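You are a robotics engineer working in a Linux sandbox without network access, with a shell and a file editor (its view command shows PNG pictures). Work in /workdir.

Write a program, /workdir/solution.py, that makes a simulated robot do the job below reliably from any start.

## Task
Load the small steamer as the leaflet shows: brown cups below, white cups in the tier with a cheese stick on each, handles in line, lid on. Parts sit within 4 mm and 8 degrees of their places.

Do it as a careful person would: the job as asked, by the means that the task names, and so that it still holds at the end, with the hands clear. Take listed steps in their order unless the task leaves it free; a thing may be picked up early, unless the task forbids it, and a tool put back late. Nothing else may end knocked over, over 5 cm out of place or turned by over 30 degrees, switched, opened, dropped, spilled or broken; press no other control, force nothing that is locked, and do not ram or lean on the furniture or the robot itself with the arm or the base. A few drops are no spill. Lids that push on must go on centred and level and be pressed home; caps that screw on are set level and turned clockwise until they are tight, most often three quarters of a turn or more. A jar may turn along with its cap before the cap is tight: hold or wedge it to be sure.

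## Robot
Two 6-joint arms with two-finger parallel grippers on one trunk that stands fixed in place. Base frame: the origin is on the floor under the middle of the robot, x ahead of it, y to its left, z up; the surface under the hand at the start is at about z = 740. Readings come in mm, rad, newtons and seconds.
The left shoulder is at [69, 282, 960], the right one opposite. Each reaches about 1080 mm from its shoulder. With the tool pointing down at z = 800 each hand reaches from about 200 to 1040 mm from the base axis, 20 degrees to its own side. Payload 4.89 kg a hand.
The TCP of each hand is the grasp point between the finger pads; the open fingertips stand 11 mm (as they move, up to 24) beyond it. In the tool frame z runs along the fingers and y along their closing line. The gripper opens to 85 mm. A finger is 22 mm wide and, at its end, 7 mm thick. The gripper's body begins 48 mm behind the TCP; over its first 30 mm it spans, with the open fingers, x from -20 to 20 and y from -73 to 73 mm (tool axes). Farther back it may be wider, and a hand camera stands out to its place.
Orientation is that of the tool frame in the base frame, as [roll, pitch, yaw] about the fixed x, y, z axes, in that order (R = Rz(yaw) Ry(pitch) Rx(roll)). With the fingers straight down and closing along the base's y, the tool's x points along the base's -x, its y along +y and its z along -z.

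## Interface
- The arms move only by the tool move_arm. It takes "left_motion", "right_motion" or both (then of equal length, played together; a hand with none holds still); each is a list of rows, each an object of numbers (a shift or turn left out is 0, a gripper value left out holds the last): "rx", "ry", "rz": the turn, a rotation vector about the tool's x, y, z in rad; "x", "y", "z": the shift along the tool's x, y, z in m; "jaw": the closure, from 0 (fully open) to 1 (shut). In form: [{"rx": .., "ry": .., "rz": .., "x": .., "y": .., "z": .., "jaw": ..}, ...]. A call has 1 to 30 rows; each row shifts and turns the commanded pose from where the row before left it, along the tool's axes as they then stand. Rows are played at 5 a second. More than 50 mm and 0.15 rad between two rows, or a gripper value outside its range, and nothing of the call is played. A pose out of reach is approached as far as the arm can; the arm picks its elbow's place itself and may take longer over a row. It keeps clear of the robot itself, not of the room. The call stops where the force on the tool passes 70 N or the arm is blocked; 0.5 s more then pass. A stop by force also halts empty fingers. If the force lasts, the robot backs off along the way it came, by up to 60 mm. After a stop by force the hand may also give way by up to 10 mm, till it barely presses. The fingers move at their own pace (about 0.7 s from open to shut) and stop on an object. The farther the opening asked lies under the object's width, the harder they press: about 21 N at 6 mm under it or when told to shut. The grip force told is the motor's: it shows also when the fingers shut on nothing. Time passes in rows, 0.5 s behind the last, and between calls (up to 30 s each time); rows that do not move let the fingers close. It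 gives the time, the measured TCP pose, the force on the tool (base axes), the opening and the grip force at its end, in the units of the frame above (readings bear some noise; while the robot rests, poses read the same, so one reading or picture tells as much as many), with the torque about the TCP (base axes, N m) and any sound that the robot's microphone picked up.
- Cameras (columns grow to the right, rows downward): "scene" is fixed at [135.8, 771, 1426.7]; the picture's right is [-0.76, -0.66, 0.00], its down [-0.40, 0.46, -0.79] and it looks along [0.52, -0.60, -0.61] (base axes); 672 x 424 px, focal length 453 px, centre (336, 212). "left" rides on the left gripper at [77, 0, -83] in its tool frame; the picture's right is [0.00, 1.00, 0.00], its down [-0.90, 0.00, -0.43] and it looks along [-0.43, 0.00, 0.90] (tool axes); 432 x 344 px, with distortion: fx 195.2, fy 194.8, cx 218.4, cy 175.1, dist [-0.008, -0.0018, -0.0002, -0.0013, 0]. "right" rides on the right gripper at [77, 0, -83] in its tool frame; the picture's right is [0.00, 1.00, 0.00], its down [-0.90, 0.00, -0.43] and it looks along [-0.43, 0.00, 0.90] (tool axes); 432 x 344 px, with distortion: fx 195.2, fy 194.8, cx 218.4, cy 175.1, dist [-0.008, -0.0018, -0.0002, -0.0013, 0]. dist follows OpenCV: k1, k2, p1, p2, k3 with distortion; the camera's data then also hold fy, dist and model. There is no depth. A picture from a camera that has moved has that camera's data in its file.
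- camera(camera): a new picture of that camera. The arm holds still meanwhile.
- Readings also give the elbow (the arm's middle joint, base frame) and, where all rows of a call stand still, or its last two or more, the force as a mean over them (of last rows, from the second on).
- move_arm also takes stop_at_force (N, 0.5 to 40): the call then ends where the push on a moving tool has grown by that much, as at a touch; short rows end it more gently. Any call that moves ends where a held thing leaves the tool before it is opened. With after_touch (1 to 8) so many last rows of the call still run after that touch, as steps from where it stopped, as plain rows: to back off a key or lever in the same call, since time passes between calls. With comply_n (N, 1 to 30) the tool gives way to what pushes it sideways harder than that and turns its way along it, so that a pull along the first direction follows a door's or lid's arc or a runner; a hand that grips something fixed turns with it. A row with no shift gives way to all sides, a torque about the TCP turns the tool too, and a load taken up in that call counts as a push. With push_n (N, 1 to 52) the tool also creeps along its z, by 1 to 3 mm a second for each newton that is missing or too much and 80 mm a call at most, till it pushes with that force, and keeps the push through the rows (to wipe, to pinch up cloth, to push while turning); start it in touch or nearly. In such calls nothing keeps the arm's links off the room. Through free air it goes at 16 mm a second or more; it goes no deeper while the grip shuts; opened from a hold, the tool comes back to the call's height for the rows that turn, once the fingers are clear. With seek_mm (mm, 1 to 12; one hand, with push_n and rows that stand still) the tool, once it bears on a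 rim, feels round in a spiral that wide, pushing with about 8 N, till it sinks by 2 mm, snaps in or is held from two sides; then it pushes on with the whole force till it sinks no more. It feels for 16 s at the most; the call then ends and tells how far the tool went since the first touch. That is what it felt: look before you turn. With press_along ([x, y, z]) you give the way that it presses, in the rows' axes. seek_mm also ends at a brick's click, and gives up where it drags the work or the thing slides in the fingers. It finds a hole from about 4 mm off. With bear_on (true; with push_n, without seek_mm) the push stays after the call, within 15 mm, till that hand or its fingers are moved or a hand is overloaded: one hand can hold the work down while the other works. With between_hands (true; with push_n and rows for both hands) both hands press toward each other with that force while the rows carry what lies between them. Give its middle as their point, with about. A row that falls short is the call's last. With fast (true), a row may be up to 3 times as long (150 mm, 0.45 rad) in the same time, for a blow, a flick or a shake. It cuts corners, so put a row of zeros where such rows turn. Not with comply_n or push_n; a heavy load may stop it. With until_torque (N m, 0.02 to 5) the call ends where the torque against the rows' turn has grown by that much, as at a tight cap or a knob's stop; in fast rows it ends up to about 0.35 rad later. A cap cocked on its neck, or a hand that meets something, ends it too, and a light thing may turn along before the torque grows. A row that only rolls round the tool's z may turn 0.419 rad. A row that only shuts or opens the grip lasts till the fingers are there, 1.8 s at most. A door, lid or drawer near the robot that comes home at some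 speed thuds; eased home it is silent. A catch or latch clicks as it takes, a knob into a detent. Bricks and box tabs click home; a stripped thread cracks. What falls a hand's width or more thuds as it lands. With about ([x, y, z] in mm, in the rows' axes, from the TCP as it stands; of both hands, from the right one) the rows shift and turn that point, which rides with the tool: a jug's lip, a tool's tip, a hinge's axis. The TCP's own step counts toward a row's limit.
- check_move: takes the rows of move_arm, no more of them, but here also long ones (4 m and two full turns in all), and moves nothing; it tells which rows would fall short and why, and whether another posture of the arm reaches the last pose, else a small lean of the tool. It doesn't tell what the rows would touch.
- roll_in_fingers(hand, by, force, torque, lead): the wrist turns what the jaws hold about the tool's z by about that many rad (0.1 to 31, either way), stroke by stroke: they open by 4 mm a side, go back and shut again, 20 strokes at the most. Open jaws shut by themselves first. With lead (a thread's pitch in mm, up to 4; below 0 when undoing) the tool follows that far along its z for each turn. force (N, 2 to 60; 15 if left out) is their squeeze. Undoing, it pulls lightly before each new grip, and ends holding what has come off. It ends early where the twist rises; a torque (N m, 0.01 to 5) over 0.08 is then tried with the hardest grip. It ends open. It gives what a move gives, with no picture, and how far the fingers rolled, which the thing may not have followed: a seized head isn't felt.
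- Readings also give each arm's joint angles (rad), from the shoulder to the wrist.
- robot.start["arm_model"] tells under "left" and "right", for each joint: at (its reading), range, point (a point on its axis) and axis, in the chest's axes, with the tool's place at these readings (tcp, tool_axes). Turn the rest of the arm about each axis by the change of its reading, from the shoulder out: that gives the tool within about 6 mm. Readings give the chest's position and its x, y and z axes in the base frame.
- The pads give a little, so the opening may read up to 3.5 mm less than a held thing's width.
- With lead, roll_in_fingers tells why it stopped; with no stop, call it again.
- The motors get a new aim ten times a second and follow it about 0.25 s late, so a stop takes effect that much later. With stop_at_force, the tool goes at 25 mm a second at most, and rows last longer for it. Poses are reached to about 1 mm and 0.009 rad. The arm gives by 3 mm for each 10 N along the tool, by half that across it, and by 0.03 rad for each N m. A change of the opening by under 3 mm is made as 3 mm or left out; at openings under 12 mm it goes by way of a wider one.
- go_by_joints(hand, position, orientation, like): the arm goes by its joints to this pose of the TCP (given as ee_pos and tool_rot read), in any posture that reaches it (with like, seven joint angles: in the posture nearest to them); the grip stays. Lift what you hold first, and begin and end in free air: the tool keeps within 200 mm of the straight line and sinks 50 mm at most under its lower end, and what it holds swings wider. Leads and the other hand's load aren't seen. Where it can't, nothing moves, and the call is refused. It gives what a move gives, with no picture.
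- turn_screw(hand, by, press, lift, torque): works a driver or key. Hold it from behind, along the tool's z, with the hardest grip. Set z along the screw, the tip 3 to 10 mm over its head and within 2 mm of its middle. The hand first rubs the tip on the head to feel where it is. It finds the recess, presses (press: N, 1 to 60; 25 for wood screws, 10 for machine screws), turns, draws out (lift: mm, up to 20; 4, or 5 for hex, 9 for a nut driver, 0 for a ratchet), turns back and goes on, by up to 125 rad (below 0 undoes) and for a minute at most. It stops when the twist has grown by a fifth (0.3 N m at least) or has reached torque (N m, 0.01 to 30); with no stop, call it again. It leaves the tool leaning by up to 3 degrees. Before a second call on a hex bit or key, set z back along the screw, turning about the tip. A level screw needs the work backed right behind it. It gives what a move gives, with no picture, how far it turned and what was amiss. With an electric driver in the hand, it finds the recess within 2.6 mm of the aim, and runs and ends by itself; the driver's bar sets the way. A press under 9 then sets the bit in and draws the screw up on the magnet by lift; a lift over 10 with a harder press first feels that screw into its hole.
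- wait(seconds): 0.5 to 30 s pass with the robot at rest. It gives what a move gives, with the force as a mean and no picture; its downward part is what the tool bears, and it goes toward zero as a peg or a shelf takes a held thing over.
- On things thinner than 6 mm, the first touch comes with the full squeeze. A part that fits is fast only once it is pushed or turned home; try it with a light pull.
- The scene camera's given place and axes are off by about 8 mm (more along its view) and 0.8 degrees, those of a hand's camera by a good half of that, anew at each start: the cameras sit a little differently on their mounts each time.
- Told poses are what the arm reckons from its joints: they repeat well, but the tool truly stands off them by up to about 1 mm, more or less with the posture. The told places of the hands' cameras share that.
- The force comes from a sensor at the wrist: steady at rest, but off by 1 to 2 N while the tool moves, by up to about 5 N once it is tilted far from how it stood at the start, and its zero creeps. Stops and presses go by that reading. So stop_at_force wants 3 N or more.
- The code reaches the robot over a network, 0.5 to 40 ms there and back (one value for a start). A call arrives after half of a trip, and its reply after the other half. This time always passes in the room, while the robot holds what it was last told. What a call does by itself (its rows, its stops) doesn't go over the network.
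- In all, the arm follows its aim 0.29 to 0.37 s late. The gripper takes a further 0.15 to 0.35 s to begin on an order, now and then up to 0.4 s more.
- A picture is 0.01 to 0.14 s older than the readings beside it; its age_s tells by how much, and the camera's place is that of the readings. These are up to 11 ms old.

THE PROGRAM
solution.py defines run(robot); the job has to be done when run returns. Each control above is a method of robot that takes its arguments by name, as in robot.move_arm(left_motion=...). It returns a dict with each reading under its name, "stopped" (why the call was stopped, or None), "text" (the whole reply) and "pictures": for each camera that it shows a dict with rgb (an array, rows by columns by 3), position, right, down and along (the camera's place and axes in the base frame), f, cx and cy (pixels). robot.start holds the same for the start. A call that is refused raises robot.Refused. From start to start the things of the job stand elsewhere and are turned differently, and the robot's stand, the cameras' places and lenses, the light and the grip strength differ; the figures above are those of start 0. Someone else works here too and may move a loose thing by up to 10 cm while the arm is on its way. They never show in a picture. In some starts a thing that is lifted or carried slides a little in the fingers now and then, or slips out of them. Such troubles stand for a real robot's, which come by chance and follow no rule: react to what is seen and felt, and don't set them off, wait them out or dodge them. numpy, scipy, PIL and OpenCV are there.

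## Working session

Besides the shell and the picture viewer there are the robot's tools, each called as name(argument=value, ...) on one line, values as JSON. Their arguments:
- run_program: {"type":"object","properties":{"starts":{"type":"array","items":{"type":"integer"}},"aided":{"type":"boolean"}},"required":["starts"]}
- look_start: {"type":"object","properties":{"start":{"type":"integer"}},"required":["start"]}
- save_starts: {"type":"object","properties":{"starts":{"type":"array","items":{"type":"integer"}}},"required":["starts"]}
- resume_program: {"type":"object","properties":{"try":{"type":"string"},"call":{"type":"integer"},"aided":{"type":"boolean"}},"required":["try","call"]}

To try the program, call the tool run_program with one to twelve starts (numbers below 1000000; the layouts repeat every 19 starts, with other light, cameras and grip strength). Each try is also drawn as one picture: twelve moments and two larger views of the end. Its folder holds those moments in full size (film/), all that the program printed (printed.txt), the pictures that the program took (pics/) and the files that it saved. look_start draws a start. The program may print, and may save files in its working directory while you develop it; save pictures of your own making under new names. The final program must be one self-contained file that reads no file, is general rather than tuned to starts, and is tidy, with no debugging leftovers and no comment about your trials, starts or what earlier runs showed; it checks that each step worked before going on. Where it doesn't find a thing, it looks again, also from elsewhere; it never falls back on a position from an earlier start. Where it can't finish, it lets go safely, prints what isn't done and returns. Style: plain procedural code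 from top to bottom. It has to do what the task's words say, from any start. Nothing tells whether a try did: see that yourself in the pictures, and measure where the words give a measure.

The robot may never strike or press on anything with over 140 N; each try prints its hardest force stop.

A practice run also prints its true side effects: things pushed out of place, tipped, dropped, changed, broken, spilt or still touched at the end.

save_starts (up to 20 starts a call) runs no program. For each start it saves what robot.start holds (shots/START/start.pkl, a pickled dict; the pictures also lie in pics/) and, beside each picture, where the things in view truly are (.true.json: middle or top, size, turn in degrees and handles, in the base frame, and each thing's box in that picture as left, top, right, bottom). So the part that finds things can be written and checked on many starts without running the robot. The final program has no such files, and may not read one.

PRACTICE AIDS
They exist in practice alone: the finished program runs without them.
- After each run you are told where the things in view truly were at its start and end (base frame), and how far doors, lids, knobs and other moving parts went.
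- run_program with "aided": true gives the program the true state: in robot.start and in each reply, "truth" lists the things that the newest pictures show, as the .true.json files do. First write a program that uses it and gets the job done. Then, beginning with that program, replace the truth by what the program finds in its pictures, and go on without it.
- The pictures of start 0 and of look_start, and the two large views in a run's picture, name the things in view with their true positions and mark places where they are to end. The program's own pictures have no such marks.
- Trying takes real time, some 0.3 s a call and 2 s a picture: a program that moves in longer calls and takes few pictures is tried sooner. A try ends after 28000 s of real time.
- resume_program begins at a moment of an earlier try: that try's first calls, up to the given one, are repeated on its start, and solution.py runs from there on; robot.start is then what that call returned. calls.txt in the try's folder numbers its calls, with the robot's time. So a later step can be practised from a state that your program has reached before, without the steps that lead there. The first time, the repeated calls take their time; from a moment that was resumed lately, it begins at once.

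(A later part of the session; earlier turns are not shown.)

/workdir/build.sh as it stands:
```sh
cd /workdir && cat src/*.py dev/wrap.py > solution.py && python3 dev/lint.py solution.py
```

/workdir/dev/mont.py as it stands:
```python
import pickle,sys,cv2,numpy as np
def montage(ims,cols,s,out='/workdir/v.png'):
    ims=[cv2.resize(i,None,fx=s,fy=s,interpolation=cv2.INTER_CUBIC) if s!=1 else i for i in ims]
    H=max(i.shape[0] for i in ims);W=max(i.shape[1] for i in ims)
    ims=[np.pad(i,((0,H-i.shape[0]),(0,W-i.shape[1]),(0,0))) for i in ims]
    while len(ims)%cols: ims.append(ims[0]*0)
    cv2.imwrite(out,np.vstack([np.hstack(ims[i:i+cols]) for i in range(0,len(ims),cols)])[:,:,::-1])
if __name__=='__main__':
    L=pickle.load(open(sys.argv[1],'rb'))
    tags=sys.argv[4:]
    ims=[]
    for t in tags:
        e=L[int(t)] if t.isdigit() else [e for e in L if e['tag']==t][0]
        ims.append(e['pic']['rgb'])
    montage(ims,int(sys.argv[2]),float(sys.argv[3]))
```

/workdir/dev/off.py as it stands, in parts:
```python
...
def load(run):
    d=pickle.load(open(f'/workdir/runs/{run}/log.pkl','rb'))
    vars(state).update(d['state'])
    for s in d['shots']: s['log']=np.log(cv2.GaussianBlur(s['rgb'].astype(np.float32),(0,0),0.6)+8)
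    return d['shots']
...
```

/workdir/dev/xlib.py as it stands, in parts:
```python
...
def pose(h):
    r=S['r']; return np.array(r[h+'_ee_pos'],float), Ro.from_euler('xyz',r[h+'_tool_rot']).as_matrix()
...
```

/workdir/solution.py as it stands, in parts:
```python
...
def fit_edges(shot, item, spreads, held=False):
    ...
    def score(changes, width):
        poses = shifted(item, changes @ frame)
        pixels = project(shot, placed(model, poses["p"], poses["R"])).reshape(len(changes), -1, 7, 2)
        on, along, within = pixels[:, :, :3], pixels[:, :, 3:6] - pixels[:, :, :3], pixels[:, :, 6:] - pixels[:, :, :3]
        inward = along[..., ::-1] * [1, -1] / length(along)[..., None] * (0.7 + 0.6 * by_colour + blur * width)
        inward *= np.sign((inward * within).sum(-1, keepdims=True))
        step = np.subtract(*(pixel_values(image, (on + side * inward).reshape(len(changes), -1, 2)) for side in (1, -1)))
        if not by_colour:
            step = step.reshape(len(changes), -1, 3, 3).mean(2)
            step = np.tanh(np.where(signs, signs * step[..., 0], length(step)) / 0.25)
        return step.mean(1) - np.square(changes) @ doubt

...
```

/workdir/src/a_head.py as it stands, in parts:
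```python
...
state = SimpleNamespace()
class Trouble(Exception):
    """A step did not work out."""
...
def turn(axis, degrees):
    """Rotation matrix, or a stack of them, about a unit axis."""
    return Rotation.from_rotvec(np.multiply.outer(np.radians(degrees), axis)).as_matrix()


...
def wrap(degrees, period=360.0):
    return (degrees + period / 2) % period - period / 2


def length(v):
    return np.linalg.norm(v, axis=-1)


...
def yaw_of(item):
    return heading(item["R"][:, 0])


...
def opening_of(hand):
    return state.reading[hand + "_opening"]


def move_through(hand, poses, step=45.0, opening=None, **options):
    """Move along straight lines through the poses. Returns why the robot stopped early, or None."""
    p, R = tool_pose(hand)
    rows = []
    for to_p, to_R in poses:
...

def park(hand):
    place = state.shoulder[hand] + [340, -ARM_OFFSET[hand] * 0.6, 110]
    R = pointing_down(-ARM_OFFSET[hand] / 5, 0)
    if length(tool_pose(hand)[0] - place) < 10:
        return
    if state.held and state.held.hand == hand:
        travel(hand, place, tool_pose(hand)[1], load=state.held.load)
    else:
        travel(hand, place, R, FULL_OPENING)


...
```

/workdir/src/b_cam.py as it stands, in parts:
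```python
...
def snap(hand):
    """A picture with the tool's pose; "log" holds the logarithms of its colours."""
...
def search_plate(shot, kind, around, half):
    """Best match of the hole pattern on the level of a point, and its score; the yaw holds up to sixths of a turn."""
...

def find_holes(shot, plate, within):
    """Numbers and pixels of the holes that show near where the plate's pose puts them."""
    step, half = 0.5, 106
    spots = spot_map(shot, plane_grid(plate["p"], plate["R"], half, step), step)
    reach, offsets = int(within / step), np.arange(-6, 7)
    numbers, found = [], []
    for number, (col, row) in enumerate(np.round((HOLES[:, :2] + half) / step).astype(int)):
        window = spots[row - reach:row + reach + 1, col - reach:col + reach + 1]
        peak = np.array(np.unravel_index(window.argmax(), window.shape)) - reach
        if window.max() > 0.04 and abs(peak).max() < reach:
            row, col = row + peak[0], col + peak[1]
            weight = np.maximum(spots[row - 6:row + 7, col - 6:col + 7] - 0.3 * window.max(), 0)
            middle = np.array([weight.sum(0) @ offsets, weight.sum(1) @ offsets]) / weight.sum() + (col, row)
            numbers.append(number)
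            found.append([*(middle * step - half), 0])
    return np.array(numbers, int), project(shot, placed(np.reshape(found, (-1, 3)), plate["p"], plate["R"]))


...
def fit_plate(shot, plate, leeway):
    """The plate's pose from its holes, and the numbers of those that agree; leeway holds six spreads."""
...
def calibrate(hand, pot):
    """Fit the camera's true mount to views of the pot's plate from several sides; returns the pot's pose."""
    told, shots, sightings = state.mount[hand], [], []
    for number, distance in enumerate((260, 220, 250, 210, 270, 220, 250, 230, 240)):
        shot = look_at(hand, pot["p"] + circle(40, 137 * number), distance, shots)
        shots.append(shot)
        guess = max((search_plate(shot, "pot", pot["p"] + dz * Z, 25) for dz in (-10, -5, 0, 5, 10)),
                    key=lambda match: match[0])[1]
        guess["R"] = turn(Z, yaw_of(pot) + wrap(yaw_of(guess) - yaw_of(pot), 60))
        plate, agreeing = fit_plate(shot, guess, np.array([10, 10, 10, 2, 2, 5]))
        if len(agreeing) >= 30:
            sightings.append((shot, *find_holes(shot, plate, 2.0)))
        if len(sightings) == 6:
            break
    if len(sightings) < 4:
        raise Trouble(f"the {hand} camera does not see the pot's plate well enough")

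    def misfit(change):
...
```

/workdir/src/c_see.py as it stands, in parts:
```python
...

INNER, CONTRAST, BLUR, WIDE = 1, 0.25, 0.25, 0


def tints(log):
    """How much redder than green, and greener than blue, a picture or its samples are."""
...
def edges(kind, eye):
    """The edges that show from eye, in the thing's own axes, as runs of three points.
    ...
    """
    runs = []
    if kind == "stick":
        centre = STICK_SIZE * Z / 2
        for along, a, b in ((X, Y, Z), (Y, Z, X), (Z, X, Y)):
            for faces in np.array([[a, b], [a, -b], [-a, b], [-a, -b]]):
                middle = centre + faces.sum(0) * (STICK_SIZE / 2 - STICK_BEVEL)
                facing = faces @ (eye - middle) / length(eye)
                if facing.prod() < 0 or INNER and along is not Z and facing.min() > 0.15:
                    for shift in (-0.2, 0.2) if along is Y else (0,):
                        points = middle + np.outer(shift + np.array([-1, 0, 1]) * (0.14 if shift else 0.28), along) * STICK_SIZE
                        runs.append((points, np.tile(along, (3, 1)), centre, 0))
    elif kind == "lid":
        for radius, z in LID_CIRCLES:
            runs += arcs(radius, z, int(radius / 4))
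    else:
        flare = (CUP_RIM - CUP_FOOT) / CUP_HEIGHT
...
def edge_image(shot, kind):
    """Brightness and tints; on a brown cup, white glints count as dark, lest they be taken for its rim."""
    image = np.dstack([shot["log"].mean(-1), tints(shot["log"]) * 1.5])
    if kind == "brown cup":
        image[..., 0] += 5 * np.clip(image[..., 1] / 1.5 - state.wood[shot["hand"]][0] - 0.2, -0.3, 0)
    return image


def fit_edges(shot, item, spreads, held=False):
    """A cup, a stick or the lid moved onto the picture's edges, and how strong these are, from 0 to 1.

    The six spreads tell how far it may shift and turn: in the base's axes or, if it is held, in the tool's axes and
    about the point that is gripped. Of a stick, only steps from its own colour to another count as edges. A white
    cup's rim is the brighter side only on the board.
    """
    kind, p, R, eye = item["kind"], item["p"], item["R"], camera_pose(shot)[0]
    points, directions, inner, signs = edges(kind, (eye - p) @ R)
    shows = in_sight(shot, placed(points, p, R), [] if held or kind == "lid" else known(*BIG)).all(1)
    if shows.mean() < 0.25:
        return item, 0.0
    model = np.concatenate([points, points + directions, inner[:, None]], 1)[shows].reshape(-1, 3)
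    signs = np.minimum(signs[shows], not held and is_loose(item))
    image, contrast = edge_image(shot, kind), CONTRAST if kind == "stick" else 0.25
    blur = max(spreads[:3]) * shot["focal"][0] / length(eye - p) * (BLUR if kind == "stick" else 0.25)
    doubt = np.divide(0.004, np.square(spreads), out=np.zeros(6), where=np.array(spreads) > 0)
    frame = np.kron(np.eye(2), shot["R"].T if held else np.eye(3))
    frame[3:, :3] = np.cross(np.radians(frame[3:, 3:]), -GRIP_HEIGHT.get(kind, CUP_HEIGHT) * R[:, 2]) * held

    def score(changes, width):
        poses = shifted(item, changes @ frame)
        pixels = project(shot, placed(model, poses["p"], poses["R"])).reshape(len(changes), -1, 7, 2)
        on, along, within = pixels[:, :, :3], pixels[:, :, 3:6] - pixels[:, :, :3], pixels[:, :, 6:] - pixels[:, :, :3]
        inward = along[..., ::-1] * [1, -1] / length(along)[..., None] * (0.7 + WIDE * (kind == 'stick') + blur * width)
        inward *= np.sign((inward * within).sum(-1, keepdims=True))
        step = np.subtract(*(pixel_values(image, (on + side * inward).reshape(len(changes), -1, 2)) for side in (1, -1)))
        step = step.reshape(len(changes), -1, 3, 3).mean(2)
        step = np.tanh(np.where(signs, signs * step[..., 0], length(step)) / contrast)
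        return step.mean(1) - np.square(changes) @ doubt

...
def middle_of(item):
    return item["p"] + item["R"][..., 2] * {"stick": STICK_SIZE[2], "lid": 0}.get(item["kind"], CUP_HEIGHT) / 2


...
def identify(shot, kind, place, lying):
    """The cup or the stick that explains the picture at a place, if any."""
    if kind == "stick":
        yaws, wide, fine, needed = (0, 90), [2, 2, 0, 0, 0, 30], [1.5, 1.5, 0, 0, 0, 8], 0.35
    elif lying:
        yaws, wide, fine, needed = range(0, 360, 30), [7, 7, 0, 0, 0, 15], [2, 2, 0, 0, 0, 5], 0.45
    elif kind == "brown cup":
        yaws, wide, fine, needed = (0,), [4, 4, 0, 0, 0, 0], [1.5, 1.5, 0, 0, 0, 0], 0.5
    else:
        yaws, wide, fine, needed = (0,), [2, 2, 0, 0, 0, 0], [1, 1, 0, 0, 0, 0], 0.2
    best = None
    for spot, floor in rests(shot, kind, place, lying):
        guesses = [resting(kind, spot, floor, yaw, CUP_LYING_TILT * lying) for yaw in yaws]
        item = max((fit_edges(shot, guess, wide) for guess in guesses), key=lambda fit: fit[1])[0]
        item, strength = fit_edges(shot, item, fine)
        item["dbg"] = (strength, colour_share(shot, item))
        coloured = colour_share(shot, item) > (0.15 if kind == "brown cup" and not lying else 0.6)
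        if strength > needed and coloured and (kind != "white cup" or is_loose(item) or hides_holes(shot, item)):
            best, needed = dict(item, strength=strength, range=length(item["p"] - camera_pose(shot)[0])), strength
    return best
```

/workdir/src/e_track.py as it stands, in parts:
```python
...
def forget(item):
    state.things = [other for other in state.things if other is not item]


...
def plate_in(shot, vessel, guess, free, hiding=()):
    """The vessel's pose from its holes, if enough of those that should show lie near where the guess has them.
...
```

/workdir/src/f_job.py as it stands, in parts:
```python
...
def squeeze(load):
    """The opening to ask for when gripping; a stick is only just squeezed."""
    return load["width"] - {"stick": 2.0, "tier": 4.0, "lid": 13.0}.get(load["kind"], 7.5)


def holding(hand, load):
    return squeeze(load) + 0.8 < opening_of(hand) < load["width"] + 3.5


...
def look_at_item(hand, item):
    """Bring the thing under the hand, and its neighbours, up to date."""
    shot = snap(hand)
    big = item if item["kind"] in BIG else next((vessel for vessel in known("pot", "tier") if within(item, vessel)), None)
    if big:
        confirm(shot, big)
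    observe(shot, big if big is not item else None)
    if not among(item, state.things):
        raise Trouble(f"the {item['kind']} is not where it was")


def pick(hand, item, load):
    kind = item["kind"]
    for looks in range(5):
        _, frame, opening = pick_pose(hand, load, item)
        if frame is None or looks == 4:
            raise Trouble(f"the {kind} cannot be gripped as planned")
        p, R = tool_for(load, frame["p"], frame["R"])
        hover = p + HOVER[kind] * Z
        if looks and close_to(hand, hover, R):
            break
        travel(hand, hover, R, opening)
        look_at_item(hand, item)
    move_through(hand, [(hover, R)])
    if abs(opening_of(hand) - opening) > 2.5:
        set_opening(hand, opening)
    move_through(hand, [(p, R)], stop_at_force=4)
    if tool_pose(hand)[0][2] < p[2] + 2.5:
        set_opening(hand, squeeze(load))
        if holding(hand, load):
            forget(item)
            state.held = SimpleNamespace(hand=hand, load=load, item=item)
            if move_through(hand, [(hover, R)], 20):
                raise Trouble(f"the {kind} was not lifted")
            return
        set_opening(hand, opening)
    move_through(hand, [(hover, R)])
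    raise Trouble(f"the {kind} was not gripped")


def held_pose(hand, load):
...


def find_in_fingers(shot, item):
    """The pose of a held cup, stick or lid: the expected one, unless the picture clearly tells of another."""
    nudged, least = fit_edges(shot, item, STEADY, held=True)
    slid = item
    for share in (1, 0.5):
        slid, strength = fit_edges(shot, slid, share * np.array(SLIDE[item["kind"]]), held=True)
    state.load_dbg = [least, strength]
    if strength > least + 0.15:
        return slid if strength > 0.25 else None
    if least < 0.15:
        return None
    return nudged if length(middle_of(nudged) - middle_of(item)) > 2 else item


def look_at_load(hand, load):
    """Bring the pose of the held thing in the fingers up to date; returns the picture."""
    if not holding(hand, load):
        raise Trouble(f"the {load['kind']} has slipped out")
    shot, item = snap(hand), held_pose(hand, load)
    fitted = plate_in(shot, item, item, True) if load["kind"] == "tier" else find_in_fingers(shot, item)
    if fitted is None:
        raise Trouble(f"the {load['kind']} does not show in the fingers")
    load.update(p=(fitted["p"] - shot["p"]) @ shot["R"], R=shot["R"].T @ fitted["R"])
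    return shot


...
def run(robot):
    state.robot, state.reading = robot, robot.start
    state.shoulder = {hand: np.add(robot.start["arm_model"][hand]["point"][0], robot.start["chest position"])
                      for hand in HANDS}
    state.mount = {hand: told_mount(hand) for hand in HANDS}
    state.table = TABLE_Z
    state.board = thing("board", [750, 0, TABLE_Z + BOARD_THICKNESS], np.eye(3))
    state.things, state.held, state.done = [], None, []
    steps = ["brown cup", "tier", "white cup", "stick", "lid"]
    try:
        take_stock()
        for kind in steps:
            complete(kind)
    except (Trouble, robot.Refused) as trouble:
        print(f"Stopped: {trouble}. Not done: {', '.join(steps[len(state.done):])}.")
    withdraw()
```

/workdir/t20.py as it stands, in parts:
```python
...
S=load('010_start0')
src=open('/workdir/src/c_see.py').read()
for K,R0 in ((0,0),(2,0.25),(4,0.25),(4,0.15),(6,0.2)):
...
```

```bash
cd /workdir; python3 - <<'E'
import re
p='src/c_see.py'; s=open(p).read()
s=s.replace("INNER, CONTRAST, BLUR, WIDE = 1, 0.25, 0.25, 0\n\n\n","")
s=s.replace("facing.prod() < 0 or INNER and along is not Z and facing.min() > 0.15","facing.prod() < 0 or along is not Z and facing.min() > 0.15")
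s=s.replace("""    about the point that is gripped. Of a stick, only steps from its own colour to another count as edges. A white
    cup's rim is the brighter side only on the board.""","""    about the point that is gripped. A white cup's rim is the brighter side only on the board.""")
s=s.replace("""    image, contrast = edge_image(shot, kind), CONTRAST if kind == "stick" else 0.25
    blur = max(spreads[:3]) * shot["focal"][0] / length(eye - p) * (BLUR if kind == "stick" else 0.25)
""","""    image = edge_image(shot, kind)
    blur = 0.25 * max(spreads[:3]) * shot["focal"][0] / length(eye - p)
""")
s=s.replace("(0.7 + WIDE * (kind == 'stick') + blur * width)","(0.7 + blur * width)")
s=s.replace("length(step)) / contrast)","length(step)) / 0.25)")
s=s.replace("""yaws, wide, fine, needed = (0, 90), [2, 2, 0, 0, 0, 30], [1.5, 1.5, 0, 0, 0, 8], 0.35""","""yaws, wide, fine, needed = (0, 60, 120), [2, 2, 0, 0, 0, 20], [1.5, 1.5, 0, 0, 0, 8], 0.55""")
open(p,'w').write(s)
E
cat t30.py; cat dev/off.py; cat t24.py
```

```text
exec(open('/workdir/dev/off.py').read())
import copy
CASES=[]
for run in ['015_start0','015_start1','015_start2','015_start3']:
  S=load(run); st=copy.copy(vars(state))
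  for i,s in enumerate(S):
    if not s['truth'] or i<14 or s['held']: continue
    vars(state).update(mount=s['mount'],things=s['things'],done=s['done'],held=None)
    for t in s['truth']:
        if 'stick' in t['name'] and t['tilt']<5 and t['centre'][2] in (757,758,901):
            it=thing('stick',[*t['centre'][:2],752 if t['centre'][2]<800 else 895.6],turn(Z,t['yaw']))
            r=length(it['p']-camera_pose(s)[0])
            if shows_whole(s,it) and r<400:
                v=None if t['centre'][2]<800 else known('tier')[0]
                P=[p for p in likely_places(s,'stick',v,False) if gap(p,it['p'])<8]
                if P: CASES.append((run,i,s,dict(vars(state)),it,P[0],r))
rng=np.random.default_rng(0)
near=[c for c in CASES if c[-1]<220]; far=[c for c in CASES if c[-1]>=220]
near=[near[i] for i in rng.permutation(len(near))[:90]]; far=[far[i] for i in rng.permutation(len(far))[:40]]
print(len(CASES),len(near),len(far))
for INNER,CONTRAST,BLUR,WIDE in eval(sys.argv[1]):
  txt=''
  for G in (near,far):
    L=[]
    for run,i,s,st,it,place,r in G:
        vars(state).update(st)
        spot=place+(place-camera_pose(s)[0])*0
        f=max((fit_edges(s,resting('stick',place,it['p'][2],y),[2,2,0,0,0,30]) for y in (0,60,120)),key=lambda f:f[1])[0]
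        f,k=fit_edges(s,f,[1.5,1.5,0,0,0,8])
        L.append([gap(f['p'],it['p']),abs(wrap(yaw_of(f)-yaw_of(it),180)),k])
    L=np.array(L); txt+=f" | pos {np.percentile(L[:,0],[50,90,100]).round(1)} yaw {np.percentile(L[:,1],[50,90,100]).round(1)} str {np.percentile(L[:,2],[0,5,50])}"
  print(INNER,CONTRAST,BLUR,WIDE,txt,flush=True)
import pickle,sys,glob,os,numpy as np,cv2
sys.path.insert(0,'/workdir/dev')
from mont import montage
np.set_printoptions(precision=2,suppress=True,linewidth=200)
for _f in sorted(glob.glob('/workdir/src/*.py')): exec(compile(open(_f).read(),_f,'exec'),globals())
def load(run):
    d=pickle.load(open(f'/workdir/runs/{run}/log.pkl','rb'))
    vars(state).update(d['state'])
    for s in d['shots']: s['log']=np.log(cv2.GaussianBlur(s['rgb'].astype(np.float32),(0,0),0.6)+8)
    return d['shots']
def draw(im,s,it,col,sc=1):
    P=edges(it['kind'],(camera_pose(s)[0]-it['p'])@it['R'])[0]
    for run in project(s,placed(P,it['p'],it['R'])):
        cv2.polylines(im,[np.round(((run+.5)*sc-.5)*16).astype(np.int32)],False,col,1,cv2.LINE_AA,4)
exec(open('/workdir/dev/off.py').read())
TIGHT=eval(sys.argv[1])
for run in sys.argv[2:]:
  S=load(run); last=None
  for i,s in enumerate(S):
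    if not s['tag'].startswith('look_at_load') or s['held'][1]['kind'] not in SMALL: continue
    state.mount=s['mount']; l=s['held'][1]
    if 'dbg' in l: continue
    it=thing(l['kind'],s['p']+s['R']@l['p'],s['R']@l['R'])
    key=l['kind'].split()[0]
    T=[t for t in s['truth'] if key in t['name'] and length(np.array(t['centre'])-middle_of(it))<15]
    f0,s0=fit_edges(s,it,TIGHT,held=True)
    f=it
    for share in (1,0.5): f,st=fit_edges(s,f,share*np.array(SLIDE[l['kind']]),held=True)
    e=lambda x: np.round((middle_of(x)-T[0]['centre'])@s['R'],1) if T else ''
    print(run[-6:],i,key,'tilt',round(np.degrees(np.arcsin(l['R'][0,2]))),'nom',e(it),'tight',e(f0),'wide',e(f),round(tilt_of(f)),T[0]['tilt'] if T else '', f'{s0:.2f} {st:.2f} {st-s0:+.2f}', '' if T else np.round((middle_of(f)-middle_of(it))@s['R'],1))
```

```bash
cd /workdir; for r in runs/01[2-5]_*; do echo $r; grep -h "jaw" $r/trace.txt | awk '{print $5,$7,$8}' | sort | awk '{a[$1]=a[$1] " " $2 "/" $3} END{for(k in a) if (k+0<12 || (k+0>40 && k+0<42) || (k+0>19.5 && k+0<22.5)) print "  " k ":" a[k]}'; done
```

```text
runs/012_start0
  20.0: 19.9/0.0
  jaw: ->/48.0 ->/49.5 ->/49.5 ->/54.2 ->/55.0 ->/55.4
  11.0: 12.9/4.0 12.9/4.3 12.9/4.3 12.9/4.4 12.9/4.5 12.9/4.5 12.9/4.6 12.9/6.1
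  0.0: 4.3/18.7
  41.1: 48.0/20.2 48.8/20.3 48.8/20.4 49.1/20.4 49.1/20.6 49.1/20.7 49.5/20.5 49.5/20.6 49.5/20.8
runs/012_start1
  20.0: 19.9/0.0
  jaw: ->/48.4 ->/49.3 ->/49.3 ->/54.3 ->/54.9
  0.0: 4.5/40.4
  41.1: 48.4/33.5 49.3/34.1 49.3/37.8 49.3/38.0 49.6/41.7 49.6/42.2
runs/012_start2
  20.0: 20.1/0.0
  jaw: ->/48.0 ->/49.3 ->/49.6 ->/54.2 ->/54.9 ->/55.2
  0.0: 4.3/36.2
  41.1: 48.4/38.0 48.7/38.5 49.3/37.7 49.3/37.8 49.3/38.1 49.3/38.1 49.3/38.6 49.6/37.8 49.6/38.1 49.6/38.4 49.6/38.6 49.6/38.7
runs/013_start0
runs/014_start0
runs/015_start0
  20.0: 19.9/0.1 33.9/20.2
  jaw: ->/49.1 ->/49.1 ->/49.5 ->/49.5 ->/54.2 ->/54.2 ->/55.4
  11.0: 12.9/3.4 12.9/3.7 12.9/4.0 12.9/4.1 12.9/4.6 12.9/4.8 12.9/5.3
  0.0: 4.3/18.8
  41.1: 48.0/20.3 48.0/20.5 48.0/20.6 48.8/20.8 49.1/19.8 49.1/20.4 49.1/20.9 49.5/20.6 49.5/20.9
runs/015_start1
  20.0: 19.9/0.1 33.9/42.7
  jaw: ->/48.4 ->/49.3 ->/49.3 ->/54.9 ->/55.2 ->/55.2
  11.0: 12.9/5.4 12.9/5.8 12.9/7.8 12.9/8.1 12.9/8.5 12.9/8.9 12.9/9.1 13.2/9.3
  0.0: 4.5/40.3
  41.1: 41.2/0.0 47.9/29.5 47.9/29.6 49.3/33.6 49.3/37.6 49.3/37.7 49.3/38.1 49.6/42.0 49.6/42.0 49.6/42.1
runs/015_start2
  20.0: 20.1/0.0
  jaw: ->/48.0 ->/48.0 ->/49.6 ->/54.2 ->/55.2 ->/55.2
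  11.0: 12.7/11.9 12.7/8.4 13.3/6.8
  0.0: 4.3/35.8
  41.1: 41.2/0.0 48.0/37.6 48.0/37.7 48.0/38.1 48.4/37.9 49.3/38.0 49.3/38.2 49.6/38.2 49.6/38.6 49.9/38.1
runs/015_start3
  20.0: 20.2/0.1 33.5/36.4
  jaw: ->/47.9 ->/49.7 ->/49.7 ->/54.4 ->/54.4 ->/55.1
  11.0: 13.0/10.9 13.0/10.9 13.0/11.5 13.0/9.4 13.3/11.3
  0.0: 4.3/34.1
  41.1: 47.9/35.9 47.9/36.0 48.2/36.2 49.3/35.7 49.3/36.2 49.7/36.0 49.7/36.3 49.7/36.6 49.7/36.7
  22.0: 23.8/10.0grep: runs/013_start0/trace.txt: No such file or directory
grep: runs/014_start0/trace.txt: No such file or directory
```

```bash
cd /workdir; python3 - <<'E'
p='src/f_job.py'; s=open(p).read()
def rep(a,b):
    global s
    assert s.count(a)==1,(a,s.count(a))
    s=s.replace(a,b)
rep('''    """The opening to ask for when gripping; a stick is only just squeezed."""
    return load["width"] - {"stick": 2.0, "tier": 4.0, "lid": 13.0}.get(load["kind"], 7.5)
''','''    """The opening to ask for when gripping; a stick is only just squeezed, the less the stronger the fingers are."""
    gentle = max(42 / state.strength, 1.25)
    return load["width"] - {"stick": gentle, "tier": 4.0, "lid": 13.0}.get(load["kind"], 7.5)
''')
rep('''    return squeeze(load) + 0.8 < opening_of(hand) < load["width"] + 3.5
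''','''    return grip_of(hand) > 0.8 and max(squeeze(load), 1.5) < opening_of(hand) < load["width"] + 3.5
''')
rep('''            forget(item)
            state.held = SimpleNamespace''','''            forget(item)
            state.strength = max(state.strength, grip_of(hand))
            state.held = SimpleNamespace''')
rep('''    """The pose of a held cup, stick or lid: the expected one, unless the picture clearly tells of another."""
''','''    """The pose of a held thing: the expected one, unless the picture clearly tells of another."""
    if item["kind"] == "tier":
        return plate_in(shot, item, item, True) or plate_in(shot, item, nearest_plate(shot, item)[1], True) or item
''')
rep('''    if strength > least + 0.15:
        return slid if strength > 0.25 else None
    if least < 0.15:
        return None
    return nudged if length(middle_of(nudged) - middle_of(item)) > 2 else item
''','''    if strength > max(least + 0.15, 0.25):
        return slid
    return nudged if least > 0.15 and length(middle_of(nudged) - middle_of(item)) > 2 else item
''')
rep('''    shot, item = snap(hand), held_pose(hand, load)
    fitted = plate_in(shot, item, item, True) if load["kind"] == "tier" else find_in_fingers(shot, item)
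    if fitted is None:
        raise Trouble(f"the {load['kind']} does not show in the fingers")
''','''    shot = snap(hand)
    fitted = find_in_fingers(shot, held_pose(hand, load))
''')
rep("            park(hand)\n        except","            park(hand, 540)\n        except")
rep("    state.things, state.held, state.done = [], None, []\n","    state.things, state.held, state.done, state.strength = [], None, [], 21.0\n")
open(p,'w').write(s)

p='src/a_head.py'; s=open(p).read()
rep('''    return state.reading[hand + "_opening"]

''','''    return state.reading[hand + "_opening"]


def grip_of(hand):
    return state.reading[hand + "_grip_force"]

''')
rep('''def park(hand):
    place = state.shoulder[hand] + [340, ''','''def park(hand, ahead=340):
    place = state.shoulder[hand] + [ahead, ''')
open(p,'w').write(s)

p='src/b_cam.py'; s=open(p).read()
rep('''def find_holes(shot, plate, within):''','''def nearest_plate(shot, plate):
    """The best match of the hole pattern close to a plate's pose, and its score."""
    score, match = max((search_plate(shot, plate["kind"], plate["p"] + dz * Z, 25) for dz in (-10, -5, 0, 5, 10)),
                       key=lambda match: match[0])
    match["R"] = turn(Z, yaw_of(plate) + wrap(yaw_of(match) - yaw_of(plate), 60))
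    return score, match


def find_holes(shot, plate, within):''')
rep('''        guess = max((search_plate(shot, "pot", pot["p"] + dz * Z, 25) for dz in (-10, -5, 0, 5, 10)),
                    key=lambda match: match[0])[1]
        guess["R"] = turn(Z, yaw_of(pot) + wrap(yaw_of(guess) - yaw_of(pot), 60))
        plate, agreeing = fit_plate(shot, guess, np.array''','''        plate, agreeing = fit_plate(shot, nearest_plate(shot, pot), np.array''')
rep('''    """The best match of the hole pattern close to a plate's pose, and its score."""
    score, match = max((search_plate(shot, plate["kind"], plate["p"] + dz * Z, 25) for dz in (-10, -5, 0, 5, 10)),
                       key=lambda match: match[0])
''','''    """The best match of the hole pattern close to a plate's pose."""
    match = max((search_plate(shot, plate["kind"], plate["p"] + dz * Z, 25) for dz in (-10, -5, 0, 5, 10)),
                key=lambda match: match[0])[1]
''')
rep("    return score, match\n","    return match\n")
open(p,'w').write(s)
p='src/f_job.py'; s=open(p).read()
rep("nearest_plate(shot, item)[1]","nearest_plate(shot, item)")
open(p,'w').write(s)
E
sh build.sh; cat tr.sh tt.sh
```

```text
unused: [] lines 1630
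# usage: tr.sh run from to
sed -n "${2:-1},${3:-9999}p" /workdir/runs/$1/trace.txt | grep -v "meas True" | cut -c1-${4:-170}
# usage: tt.sh run [before] [after] [max]  : context around troubles
grep -v "meas True" /workdir/runs/$1/trace.txt | grep -B${2:-4} -A${3:-0} -m${4:-6} "TROUBLE" | cut -c1-175
```

run_program(starts=[2,4,5,6], aided=true)

```text
start 2: the program ran to its end; ended at 1357 s after 632 calls; force stops 0; side effects: none; picture: runs/016_start2/film.png
truly, at the start (base frame, mm): small steamer pot middle [873.0, -62.0, 814.0], turned -91.0 degrees; small steamer tier middle [879.0, 252.0, 785.0], turned -69.0 degrees; small steamer lid middle [873.0, -368.0, 806.0], turned -91.0 degrees; brown batter cup middle [650.0, 185.0, 767.0], turned -91.0 degrees; white batter cup middle [633.0, -346.0, 767.0], turned 83.0 degrees; cheese stick middle [665.0, -8.0, 757.0], turned -99.0 degrees; brown batter cup middle [651.0, 265.0, 767.0], turned -91.0 degrees; white batter cup middle [649.0, -231.0, 767.0], turned -7.0 degrees; cheese stick middle [669.0, 125.0, 757.0], turned -15.0 degrees; brown batter cup middle [651.0, 345.0, 767.0], turned -91.0 degrees; white batter cup middle [616.0, -477.0, 767.0], turned -145.0 degrees; cheese stick middle [627.0, -24.0, 757.0], turned 148.0 degrees; brown batter cup middle [728.0, 184.0, 767.0], turned -91.0 degrees; white batter cup middle [724.0, -306.0, 767.0], turned -91.0 degrees; cheese stick middle [681.0, -52.0, 757.0], turned 19.0 degrees; brown batter cup middle [729.0, 264.0, 767.0], turned -91.0 degrees
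truly, at the end (base frame, mm): small steamer pot middle [873.0, -62.0, 814.0], turned -91.0 degrees; small steamer tier middle [874.0, -62.0, 900.0], turned -90.0 degrees; small steamer lid middle [873.0, -368.0, 806.0], turned -91.0 degrees; white batter cup middle [874.0, -2.0, 886.0], turned 90.0 degrees; cheese stick middle [665.0, -8.0, 757.0], turned -99.0 degrees; white batter cup middle [926.0, -33.0, 886.0], turned 52.0 degrees; cheese stick middle [927.0, -34.0, 901.0], turned 29.0 degrees; white batter cup middle [926.0, -93.0, 886.0], turned -153.0 degrees; cheese stick middle [627.0, -24.0, 757.0], turned 148.0 degrees; white batter cup middle [821.0, -90.0, 886.0], turned -15.0 degrees; cheese stick middle [680.0, -52.0, 757.0], turned 18.0 degrees; white batter cup middle [822.0, -32.0, 886.0], turned 149.0 degrees; cheese stick middle [730.0, -33.0, 757.0], turned -14.0 degrees; white batter cup middle [873.0, -124.0, 886.0], turned -173.0 degrees; cheese stick middle [926.0, -91.0, 901.0], turned 150.0 degrees
Trouble: the stick was not lifted.
Trouble: the stick did not go down into its place.
Trouble: the stick did not go down into its place.
Trouble: the stick did not go down into its place.
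Trouble: the stick did not go down into its place.
Trouble: the stick did not go down into its place.
Trouble: the stick did not go down into its place.
Trouble: the stick did not go down into its place.
Trouble: the stick did not go down into its place.
Trouble: the stick did not go down into its place.
Trouble: the stick did not go down into its place.
Trouble: the stick did not go down into its place.
Trouble: the stick did not go down into its place.
Trouble: the stick did not go down into its place.
Trouble: the stick did not go down into its place.
Trouble: the stick did not go down into its place.
Trouble: the stick did not go down into its place.
Trouble: the stick did not go down into its place.
Trouble: the stick did not go down into its place.
Trouble: the stick was not gripped.
Stopped: placing the stick keeps failing. Not done: stick, lid.
cpu 99.5

start 4: the program ran to its end; ended at 797 s after 415 calls; force stops 0; side effects: none; picture: runs/016_start4/film.png
truly, at the start (base frame, mm): small steamer pot middle [871.0, 78.0, 814.0], turned -91.0 degrees; small steamer tier middle [880.0, 393.0, 785.0], turned -69.0 degrees; small steamer lid middle [952.0, -203.0, 806.0], turned -179.0 degrees; brown batter cup middle [644.0, 278.0, 767.0], turned -2.0 degrees; white batter cup middle [640.0, -94.0, 767.0], turned -16.0 degrees; cheese stick middle [689.0, 205.0, 757.0], turned -20.0 degrees; brown batter cup middle [626.0, 416.0, 767.0], turned -123.0 degrees; white batter cup middle [639.0, -242.0, 767.0], turned -91.0 degrees; cheese stick middle [647.0, 225.0, 757.0], turned 9.0 degrees; brown batter cup middle [654.0, 488.0, 767.0], turned -91.0 degrees; white batter cup middle [622.0, -333.0, 767.0], turned -132.0 degrees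; cheese stick middle [709.0, -55.0, 757.0], turned 65.0 degrees; brown batter cup middle [729.0, 326.0, 767.0], turned -91.0 degrees; white batter cup middle [661.0, -171.0, 767.0], turned 74.0 degrees; cheese stick middle [696.0, -101.0, 757.0], turned -103.0 degrees; brown batter cup middle [730.0, 406.0, 767.0], turned -91.0 degrees
truly, at the end (base frame, mm): small steamer pot middle [871.0, 78.0, 814.0], turned -91.0 degrees; small steamer tier middle [870.0, 77.0, 900.0], turned -91.0 degrees; small steamer lid middle [870.0, 77.0, 978.0], turned -165.0 degrees; white batter cup middle [872.0, 139.0, 886.0], turned -40.0 degrees; cheese stick middle [872.0, 138.0, 901.0], turned -91.0 degrees; brown batter cup middle [922.0, 47.0, 837.0], turned -4.0 degrees; white batter cup middle [923.0, 106.0, 886.0], turned -107.0 degrees; cheese stick middle [921.0, 47.0, 901.0], turned -31.0 degrees; white batter cup middle [820.0, 108.0, 886.0], turned -103.0 degrees; cheese stick middle [820.0, 109.0, 901.0], turned 149.0 degrees; white batter cup middle [921.0, 47.0, 886.0], turned 148.0 degrees; cheese stick middle [870.0, 17.0, 901.0], turned -91.0 degrees; white batter cup middle [870.0, 17.0, 886.0], turned -99.0 degrees; cheese stick middle [820.0, 49.0, 901.0], turned 29.0 degrees; white batter cup middle [819.0, 49.0, 886.0], turned -84.0 degrees; cheese stick middle [923.0, 106.0, 901.0], turned -151.0 degrees
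Trouble: a stick is missing.
cpu 78.6

start 5: the program ran to its end; ended at 921 s after 456 calls; force stops 0; side effects: none; picture: runs/016_start5/film.png
truly, at the start (base frame, mm): small steamer pot middle [747.0, -11.0, 814.0], turned -180.0 degrees; small steamer tier middle [779.0, 293.0, 785.0], turned -68.0 degrees; small steamer lid middle [839.0, -285.0, 806.0], turned 171.0 degrees; brown batter cup middle [549.0, 190.0, 767.0], turned 42.0 degrees; white batter cup middle [517.0, -333.0, 767.0], turned 61.0 degrees; cheese stick middle [573.0, 103.0, 757.0], turned -86.0 degrees; brown batter cup middle [521.0, 290.0, 767.0], turned 130.0 degrees; white batter cup middle [594.0, -181.0, 767.0], turned 156.0 degrees; cheese stick middle [573.0, 53.0, 757.0], turned -96.0 degrees; brown batter cup middle [544.0, 379.0, 767.0], turned -40.0 degrees; white batter cup middle [529.0, -421.0, 767.0], turned 44.0 degrees; cheese stick middle [561.0, -102.0, 757.0], turned -13.0 degrees; brown batter cup middle [629.0, 223.0, 767.0], turned -90.0 degrees; white batter cup middle [649.0, -279.0, 767.0], turned 174.0 degrees; cheese stick middle [484.0, 91.0, 745.0], turned -88.0 degrees; brown batter cup middle [629.0, 303.0, 767.0], turned -90.0 degrees
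truly, at the end (base frame, mm): small steamer pot middle [747.0, -11.0, 814.0], turned -180.0 degrees; small steamer tier middle [748.0, -12.0, 900.0], turned 0.0 degrees; small steamer lid middle [748.0, -11.0, 978.0], turned 171.0 degrees; purple puto pack middle [696.0, -735.0, 762.0], turned 3.0 degrees
Trouble: the white cup was not gripped.
Trouble: the white cup is not where it was.
Trouble: the stick was not gripped.
Trouble: no stick can be gripped.
cpu 96.5

start 6: the program ran to its end; ended at 1759 s after 791 calls; force stops 0; side effects: none; picture: runs/016_start6/film.png
truly, at the start (base frame, mm): small steamer pot middle [876.0, -22.0, 814.0], turned -90.0 degrees; small steamer tier middle [879.0, 293.0, 785.0], turned -68.0 degrees; small steamer lid middle [936.0, -316.0, 806.0], turned -86.0 degrees; brown batter cup middle [651.0, 223.0, 767.0], turned -90.0 degrees; white batter cup middle [712.0, -181.0, 767.0], turned -135.0 degrees; cheese stick middle [690.0, 147.0, 757.0], turned 65.0 degrees; brown batter cup middle [651.0, 303.0, 767.0], turned -90.0 degrees; white batter cup middle [581.0, -346.0, 761.0], turned 90.0 degrees; cheese stick middle [645.0, 160.0, 757.0], turned -142.0 degrees; brown batter cup middle [651.0, 383.0, 767.0], turned -90.0 degrees; white batter cup middle [665.0, -430.0, 767.0], turned -86.0 degrees; cheese stick middle [732.0, -25.0, 757.0], turned 97.0 degrees; brown batter cup middle [729.0, 223.0, 767.0], turned -90.0 degrees; white batter cup middle [612.0, -142.0, 767.0], turned 132.0 degrees; cheese stick middle [788.0, -324.0, 757.0], turned 108.0 degrees; brown batter cup middle [729.0, 303.0, 767.0], turned -90.0 degrees
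truly, at the end (base frame, mm): small steamer pot middle [876.0, -22.0, 814.0], turned -90.0 degrees; small steamer tier middle [877.0, -22.0, 900.0], turned -90.0 degrees; small steamer lid middle [936.0, -316.0, 806.0], turned -86.0 degrees; white batter cup middle [929.0, 8.0, 886.0], turned -67.0 degrees; cheese stick middle [826.0, -53.0, 901.0], turned 30.0 degrees; white batter cup middle [825.0, 7.0, 886.0], turned -17.0 degrees; cheese stick middle [928.0, 9.0, 901.0], turned 30.0 degrees; white batter cup middle [826.0, -52.0, 886.0], turned -25.0 degrees; cheese stick middle [826.0, 9.0, 901.0], turned 150.0 degrees; brown batter cup middle [928.0, -52.0, 837.0], turned -120.0 degrees; white batter cup middle [929.0, -52.0, 886.0], turned 132.0 degrees; cheese stick middle [929.0, -52.0, 901.0], turned 151.0 degrees; white batter cup middle [878.0, 39.0, 886.0], turned -67.0 degrees; cheese stick middle [879.0, 39.0, 901.0], turned -90.0 degrees; white batter cup middle [878.0, -81.0, 886.0], turned -74.0 degrees; cheese stick middle [879.0, -81.0, 901.0], turned -90.0 degrees
Trouble: the white cup was not gripped.
Trouble: the white cup is not where it was.
Trouble: the stick is not where it was.
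Trouble: the tier is not where it was.
Trouble: the tier is not where it was.
Trouble: the tier is not where it was.
Trouble: the tier is not where it was.
Trouble: the tier is not where it was.
Trouble: the tier is not where it was.
Trouble: the tier is not where it was.
Trouble: the tier is not where it was.
Trouble: the tier is not where it was.
Stopped: placing the stick keeps failing. Not done: stick, lid.
cpu 235.4
```

```bash
cd /workdir; sh tt.sh 016_start2 14 8 2; echo ------; sh tt.sh 016_start4 10 12 2
```

```text
[273 s57 566]   jaw 54.6 -> 54.2 0.1 N z 915.1 F [0.3, -0.9, 0.1]
[276 s58 568]   item [ 0.2 -0.3  1.2] white cup [822.3 -31.4 872. ] [0.74, 0.98] err[ 1.3 58.6  1. ] tilt 0/0 GOAL d[ 0.2 -0.3  0. ] yaw+0.0
[279 s59 581]   insp tier [873.4 -62.8 871.1] 0 err[-0.6 -0.8  0.5] yaw-1 tilt 0/0 GOAL d[0.6 0.2 0.4] yaw+0.1
[279 s59 581] DONE white cup
[279 s59 581]       white cup [924.9 -93.1 871.1] [0.59, 1.0] err[-1.1 -0.1  0.1] tilt 0/0 GOAL d[-0.2  0.2  0. ] yaw+0.0
[279 s59 581]       white cup [925.3 -34.3 871.1] [0.49, 1.0] err[-0.7 -1.3  0.1] tilt 0/0 GOAL d[-0.3 -1.   0. ] yaw-0.0
[279 s59 581]       white cup [ 872.9 -123.7  871.1] [0.69, 1.0] err[-53.1 -30.7   0.1] tilt 0/0 GOAL d[ 0.1 -0.9  0. ] yaw-0.0
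[279 s59 581]       white cup [873.4  -2.8 871.1] [0.55, 1.0] err[-0.6 -0.8  0.1] tilt 0/0 GOAL d[-0.5 -0.   0. ] yaw-0.0
[279 s59 581]       white cup [821.5 -90.2 871.1] [0.74, 1.0] err[ 0.5 -0.2  0.1] tilt 0/0 GOAL d[0.4 2.1 0. ] yaw-0.0
[279 s59 581]       white cup [822.2 -33.1 871.1] [0.68, 1.0] err[ 1.2 56.9  0.1] tilt 0/0 GOAL d[ 0.4 -0.8  0. ] yaw+0.0
[280 s59 588] PICK right stick [628.7  28.  752. ] handicap 0.06 tilt 25 w 13.0
[283 s60 594]   item [0.7 0.8 0. ] stick [629.4  28.8 752. ] [0.8, 1.0] err[-35.6  36.8   0.5] yaw+15 tilt 0/0 
[286 s60 600]   jaw 11.8 -> 12.7 6.6 N z 781.1 F [-0.5, 0.4, 0.5]
[287 s60 600]   STOP row 2 (right hand): the held thing left the  [632.0, 29.2, 801.0] [-0.2, 0.2, -1.4] 12.7
[287 s60 601] TROUBLE the stick was not lifted
[287 s60 601] RECOVER
[293 s61 619]   insp lid [ 871.9 -367.4  752. ] 0 err[-1.1  0.6  0.5] tilt 0/0 
[295 s62 622]   insp tier [873.2 -62.4 870.7] 0 err[-0.8 -0.4  0.1] yaw-0 tilt 0/0 GOAL d[0.6 0.2 0.4] yaw+0.1
[299 s63 636]   load [ 5.   0.1 -6. ] [ 0.1 -5.9 -0.2] stick [ 649.5 -186.6  820.3] [0.74, 0.91] err[ -32.1 -134.7   68.8] yaw+76 tilt 6/0
[303 s64 639]   load [-0.  0. -0.] [ 0. -0.  0.] stick [ 651.9 -187.4  811.2] [0.86, 0.87] err[ -29.1 -135.4   59.7] yaw+77 tilt 0/0
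[305 s64 640]   STOP row 2 (right hand): the force on the tool ch [658.5, -186.4, 781.5] [0.0, 0.2, 0.0] 12.7
[306 s64 644] TROUBLE the stick did not go down into its place
[306 s64 644] RECOVER
[311 s65 656]   insp lid [ 871.6 -367.3  752. ] 0 err[-1.4  0.7  0.5] tilt 0/0 
[314 s66 660]   insp tier [873.5 -61.8 870.5] 0 err[-0.5  0.2 -0.1] yaw-0 tilt 0/0 GOAL d[0.6 0.2 0.4] yaw+0.1
[318 s67 671]   load [0. 0. 0.] [ 0.  0. -0.] stick [ 651.5 -187.6  812.4] [0.87, 0.87] err[ -29.5 -135.7   60.9] yaw+77 tilt 0/0
[320 s67 672]   STOP row 2 (right hand): the force on the tool ch [658.1, -187.2, 780.0] [-0.7, 0.4, 0.9] 12.7
[321 s67 676] TROUBLE the stick did not go down into its place
[321 s67 676] RECOVER
[326 s68 690]   insp lid [ 871.8 -367.5  752. ] 0 err[-1.2  0.5  0.5] tilt 0/0 
------
[366 s74 705]   jaw 19.0 -> 18.8 0.0 N z 923.2 F [-0.2, -0.3, 0.2]
[369 s75 707]   item [ 0.5  1.5 -0.1] stick [820.7 110.  895.3] [0.9, 1.0] err[ 0.7  1.  -0.2] yaw+1 tilt 0/0 GOAL d[1.2 1.4 0. ] yaw+1.4
[369 s75 707] PICK left stick [729.8  43.4 752. ] handicap 0.15 tilt 30 w 13.0
[372 s76 711]   item [-0.3  0.2  0. ] stick [729.5  43.6 752. ] [0.81, 1.0] err[ -90.5  -65.4 -143.5] yaw+6 tilt 0/0 
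[375 s76 716]   jaw 11.7 -> 12.7 3.1 N z 780.9 F [-1.4, 0.4, -1.0]
[379 s77 723]   load [-0.  0. -0.] [-0. -0. -0.] stick [819.6  50.5 956.2] [0.0, 0.0] err[ -0.4 -58.5  60.7] yaw+59 tilt 0/0
[383 s77 730]   jaw 19.0 -> 18.8 0.2 N z 924.8 F [-0.6, -0.1, 1.3]
[386 s78 732]   - GONE white cup [873.9 138.9 870.3] [0.65, 0.79] err[ 1.9 -0.1 -0.7] tilt 0/0
[386 s78 732]   - GONE stick [874.1 138.3 895.3] [0.93, 1.0] err[ 2.1  0.3 -0.2] yaw+0 tilt 0/0
[386 s78 732]   item [ 0.7 -0.9  0.7] stick [821.   47.9 895.3] [0.88, 1.0] err[-49.   30.9  -0.2] yaw-59 tilt 0/0 GOAL d[ 1.1 -0.7  0. ] yaw+0.7
[386 s78 732] TROUBLE a stick is missing
[386 s78 732] RECOVER
[389 s79 744]   insp lid [ 952.5 -202.8  752. ] 0 err[0.5 0.2 0.5] tilt 0/0 
[391 s80 747]   + NEW white cup [872.3 138.4 870.4] [0.65, 0.92] err[ 0.3 -0.6 -0.6] tilt 0/0
[391 s80 747]   + NEW stick [872.5 138.5 895.4] [0.92, 1.0] err[ 0.5  0.5 -0.1] yaw-0 tilt 0/0
[391 s80 747]   insp tier [870.5  77.6 870.4] 0 err[ 0.5  0.6 -0.2] yaw-0 tilt 0/0 GOAL d[-0.7 -1.2 -0. ] yaw+0.0
[393 s81 755]   insp tier [870.8  77.2 870.5] 0 err[ 0.8  0.2 -0.1] yaw-0 tilt 0/0 GOAL d[-0.6 -1.2 -0. ] yaw+0.0
[393 s81 755] DONE stick
[393 s81 755]       stick [923.4 105.7 895.5] [0.91, 1.0] err[ 2.4 58.7  0. ] yaw+59 tilt 0/0 GOAL d[ 0.  -0.4  0. ] yaw-0.4
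[393 s81 755]       stick [920.9  46.7 895.5] [0.9, 1.0] err[-0.1 -0.3  0. ] yaw-0 tilt 0/0 GOAL d[-0.5  0.3  0. ] yaw-0.3
[393 s81 755]       stick [870.2  16.3 895.5] [0.9, 1.0] err[ 0.2 -0.7  0. ] yaw+0 tilt 0/0 GOAL d[-0.1 -0.8  0. ] yaw+0.3
[393 s81 755]       stick [820.2 109.5 895.5] [0.87, 1.0] err[0.2 0.5 0. ] yaw+0 tilt 0/0 GOAL d[1.2 1.4 0. ] yaw+0.5
[393 s81 755]       stick [820.2  48.4 895.5] [0.95, 1.0] err[-49.8  31.4   0. ] yaw-61 tilt 0/0 GOAL d[ 1.4 -0.5  0. ] yaw-0.7
```

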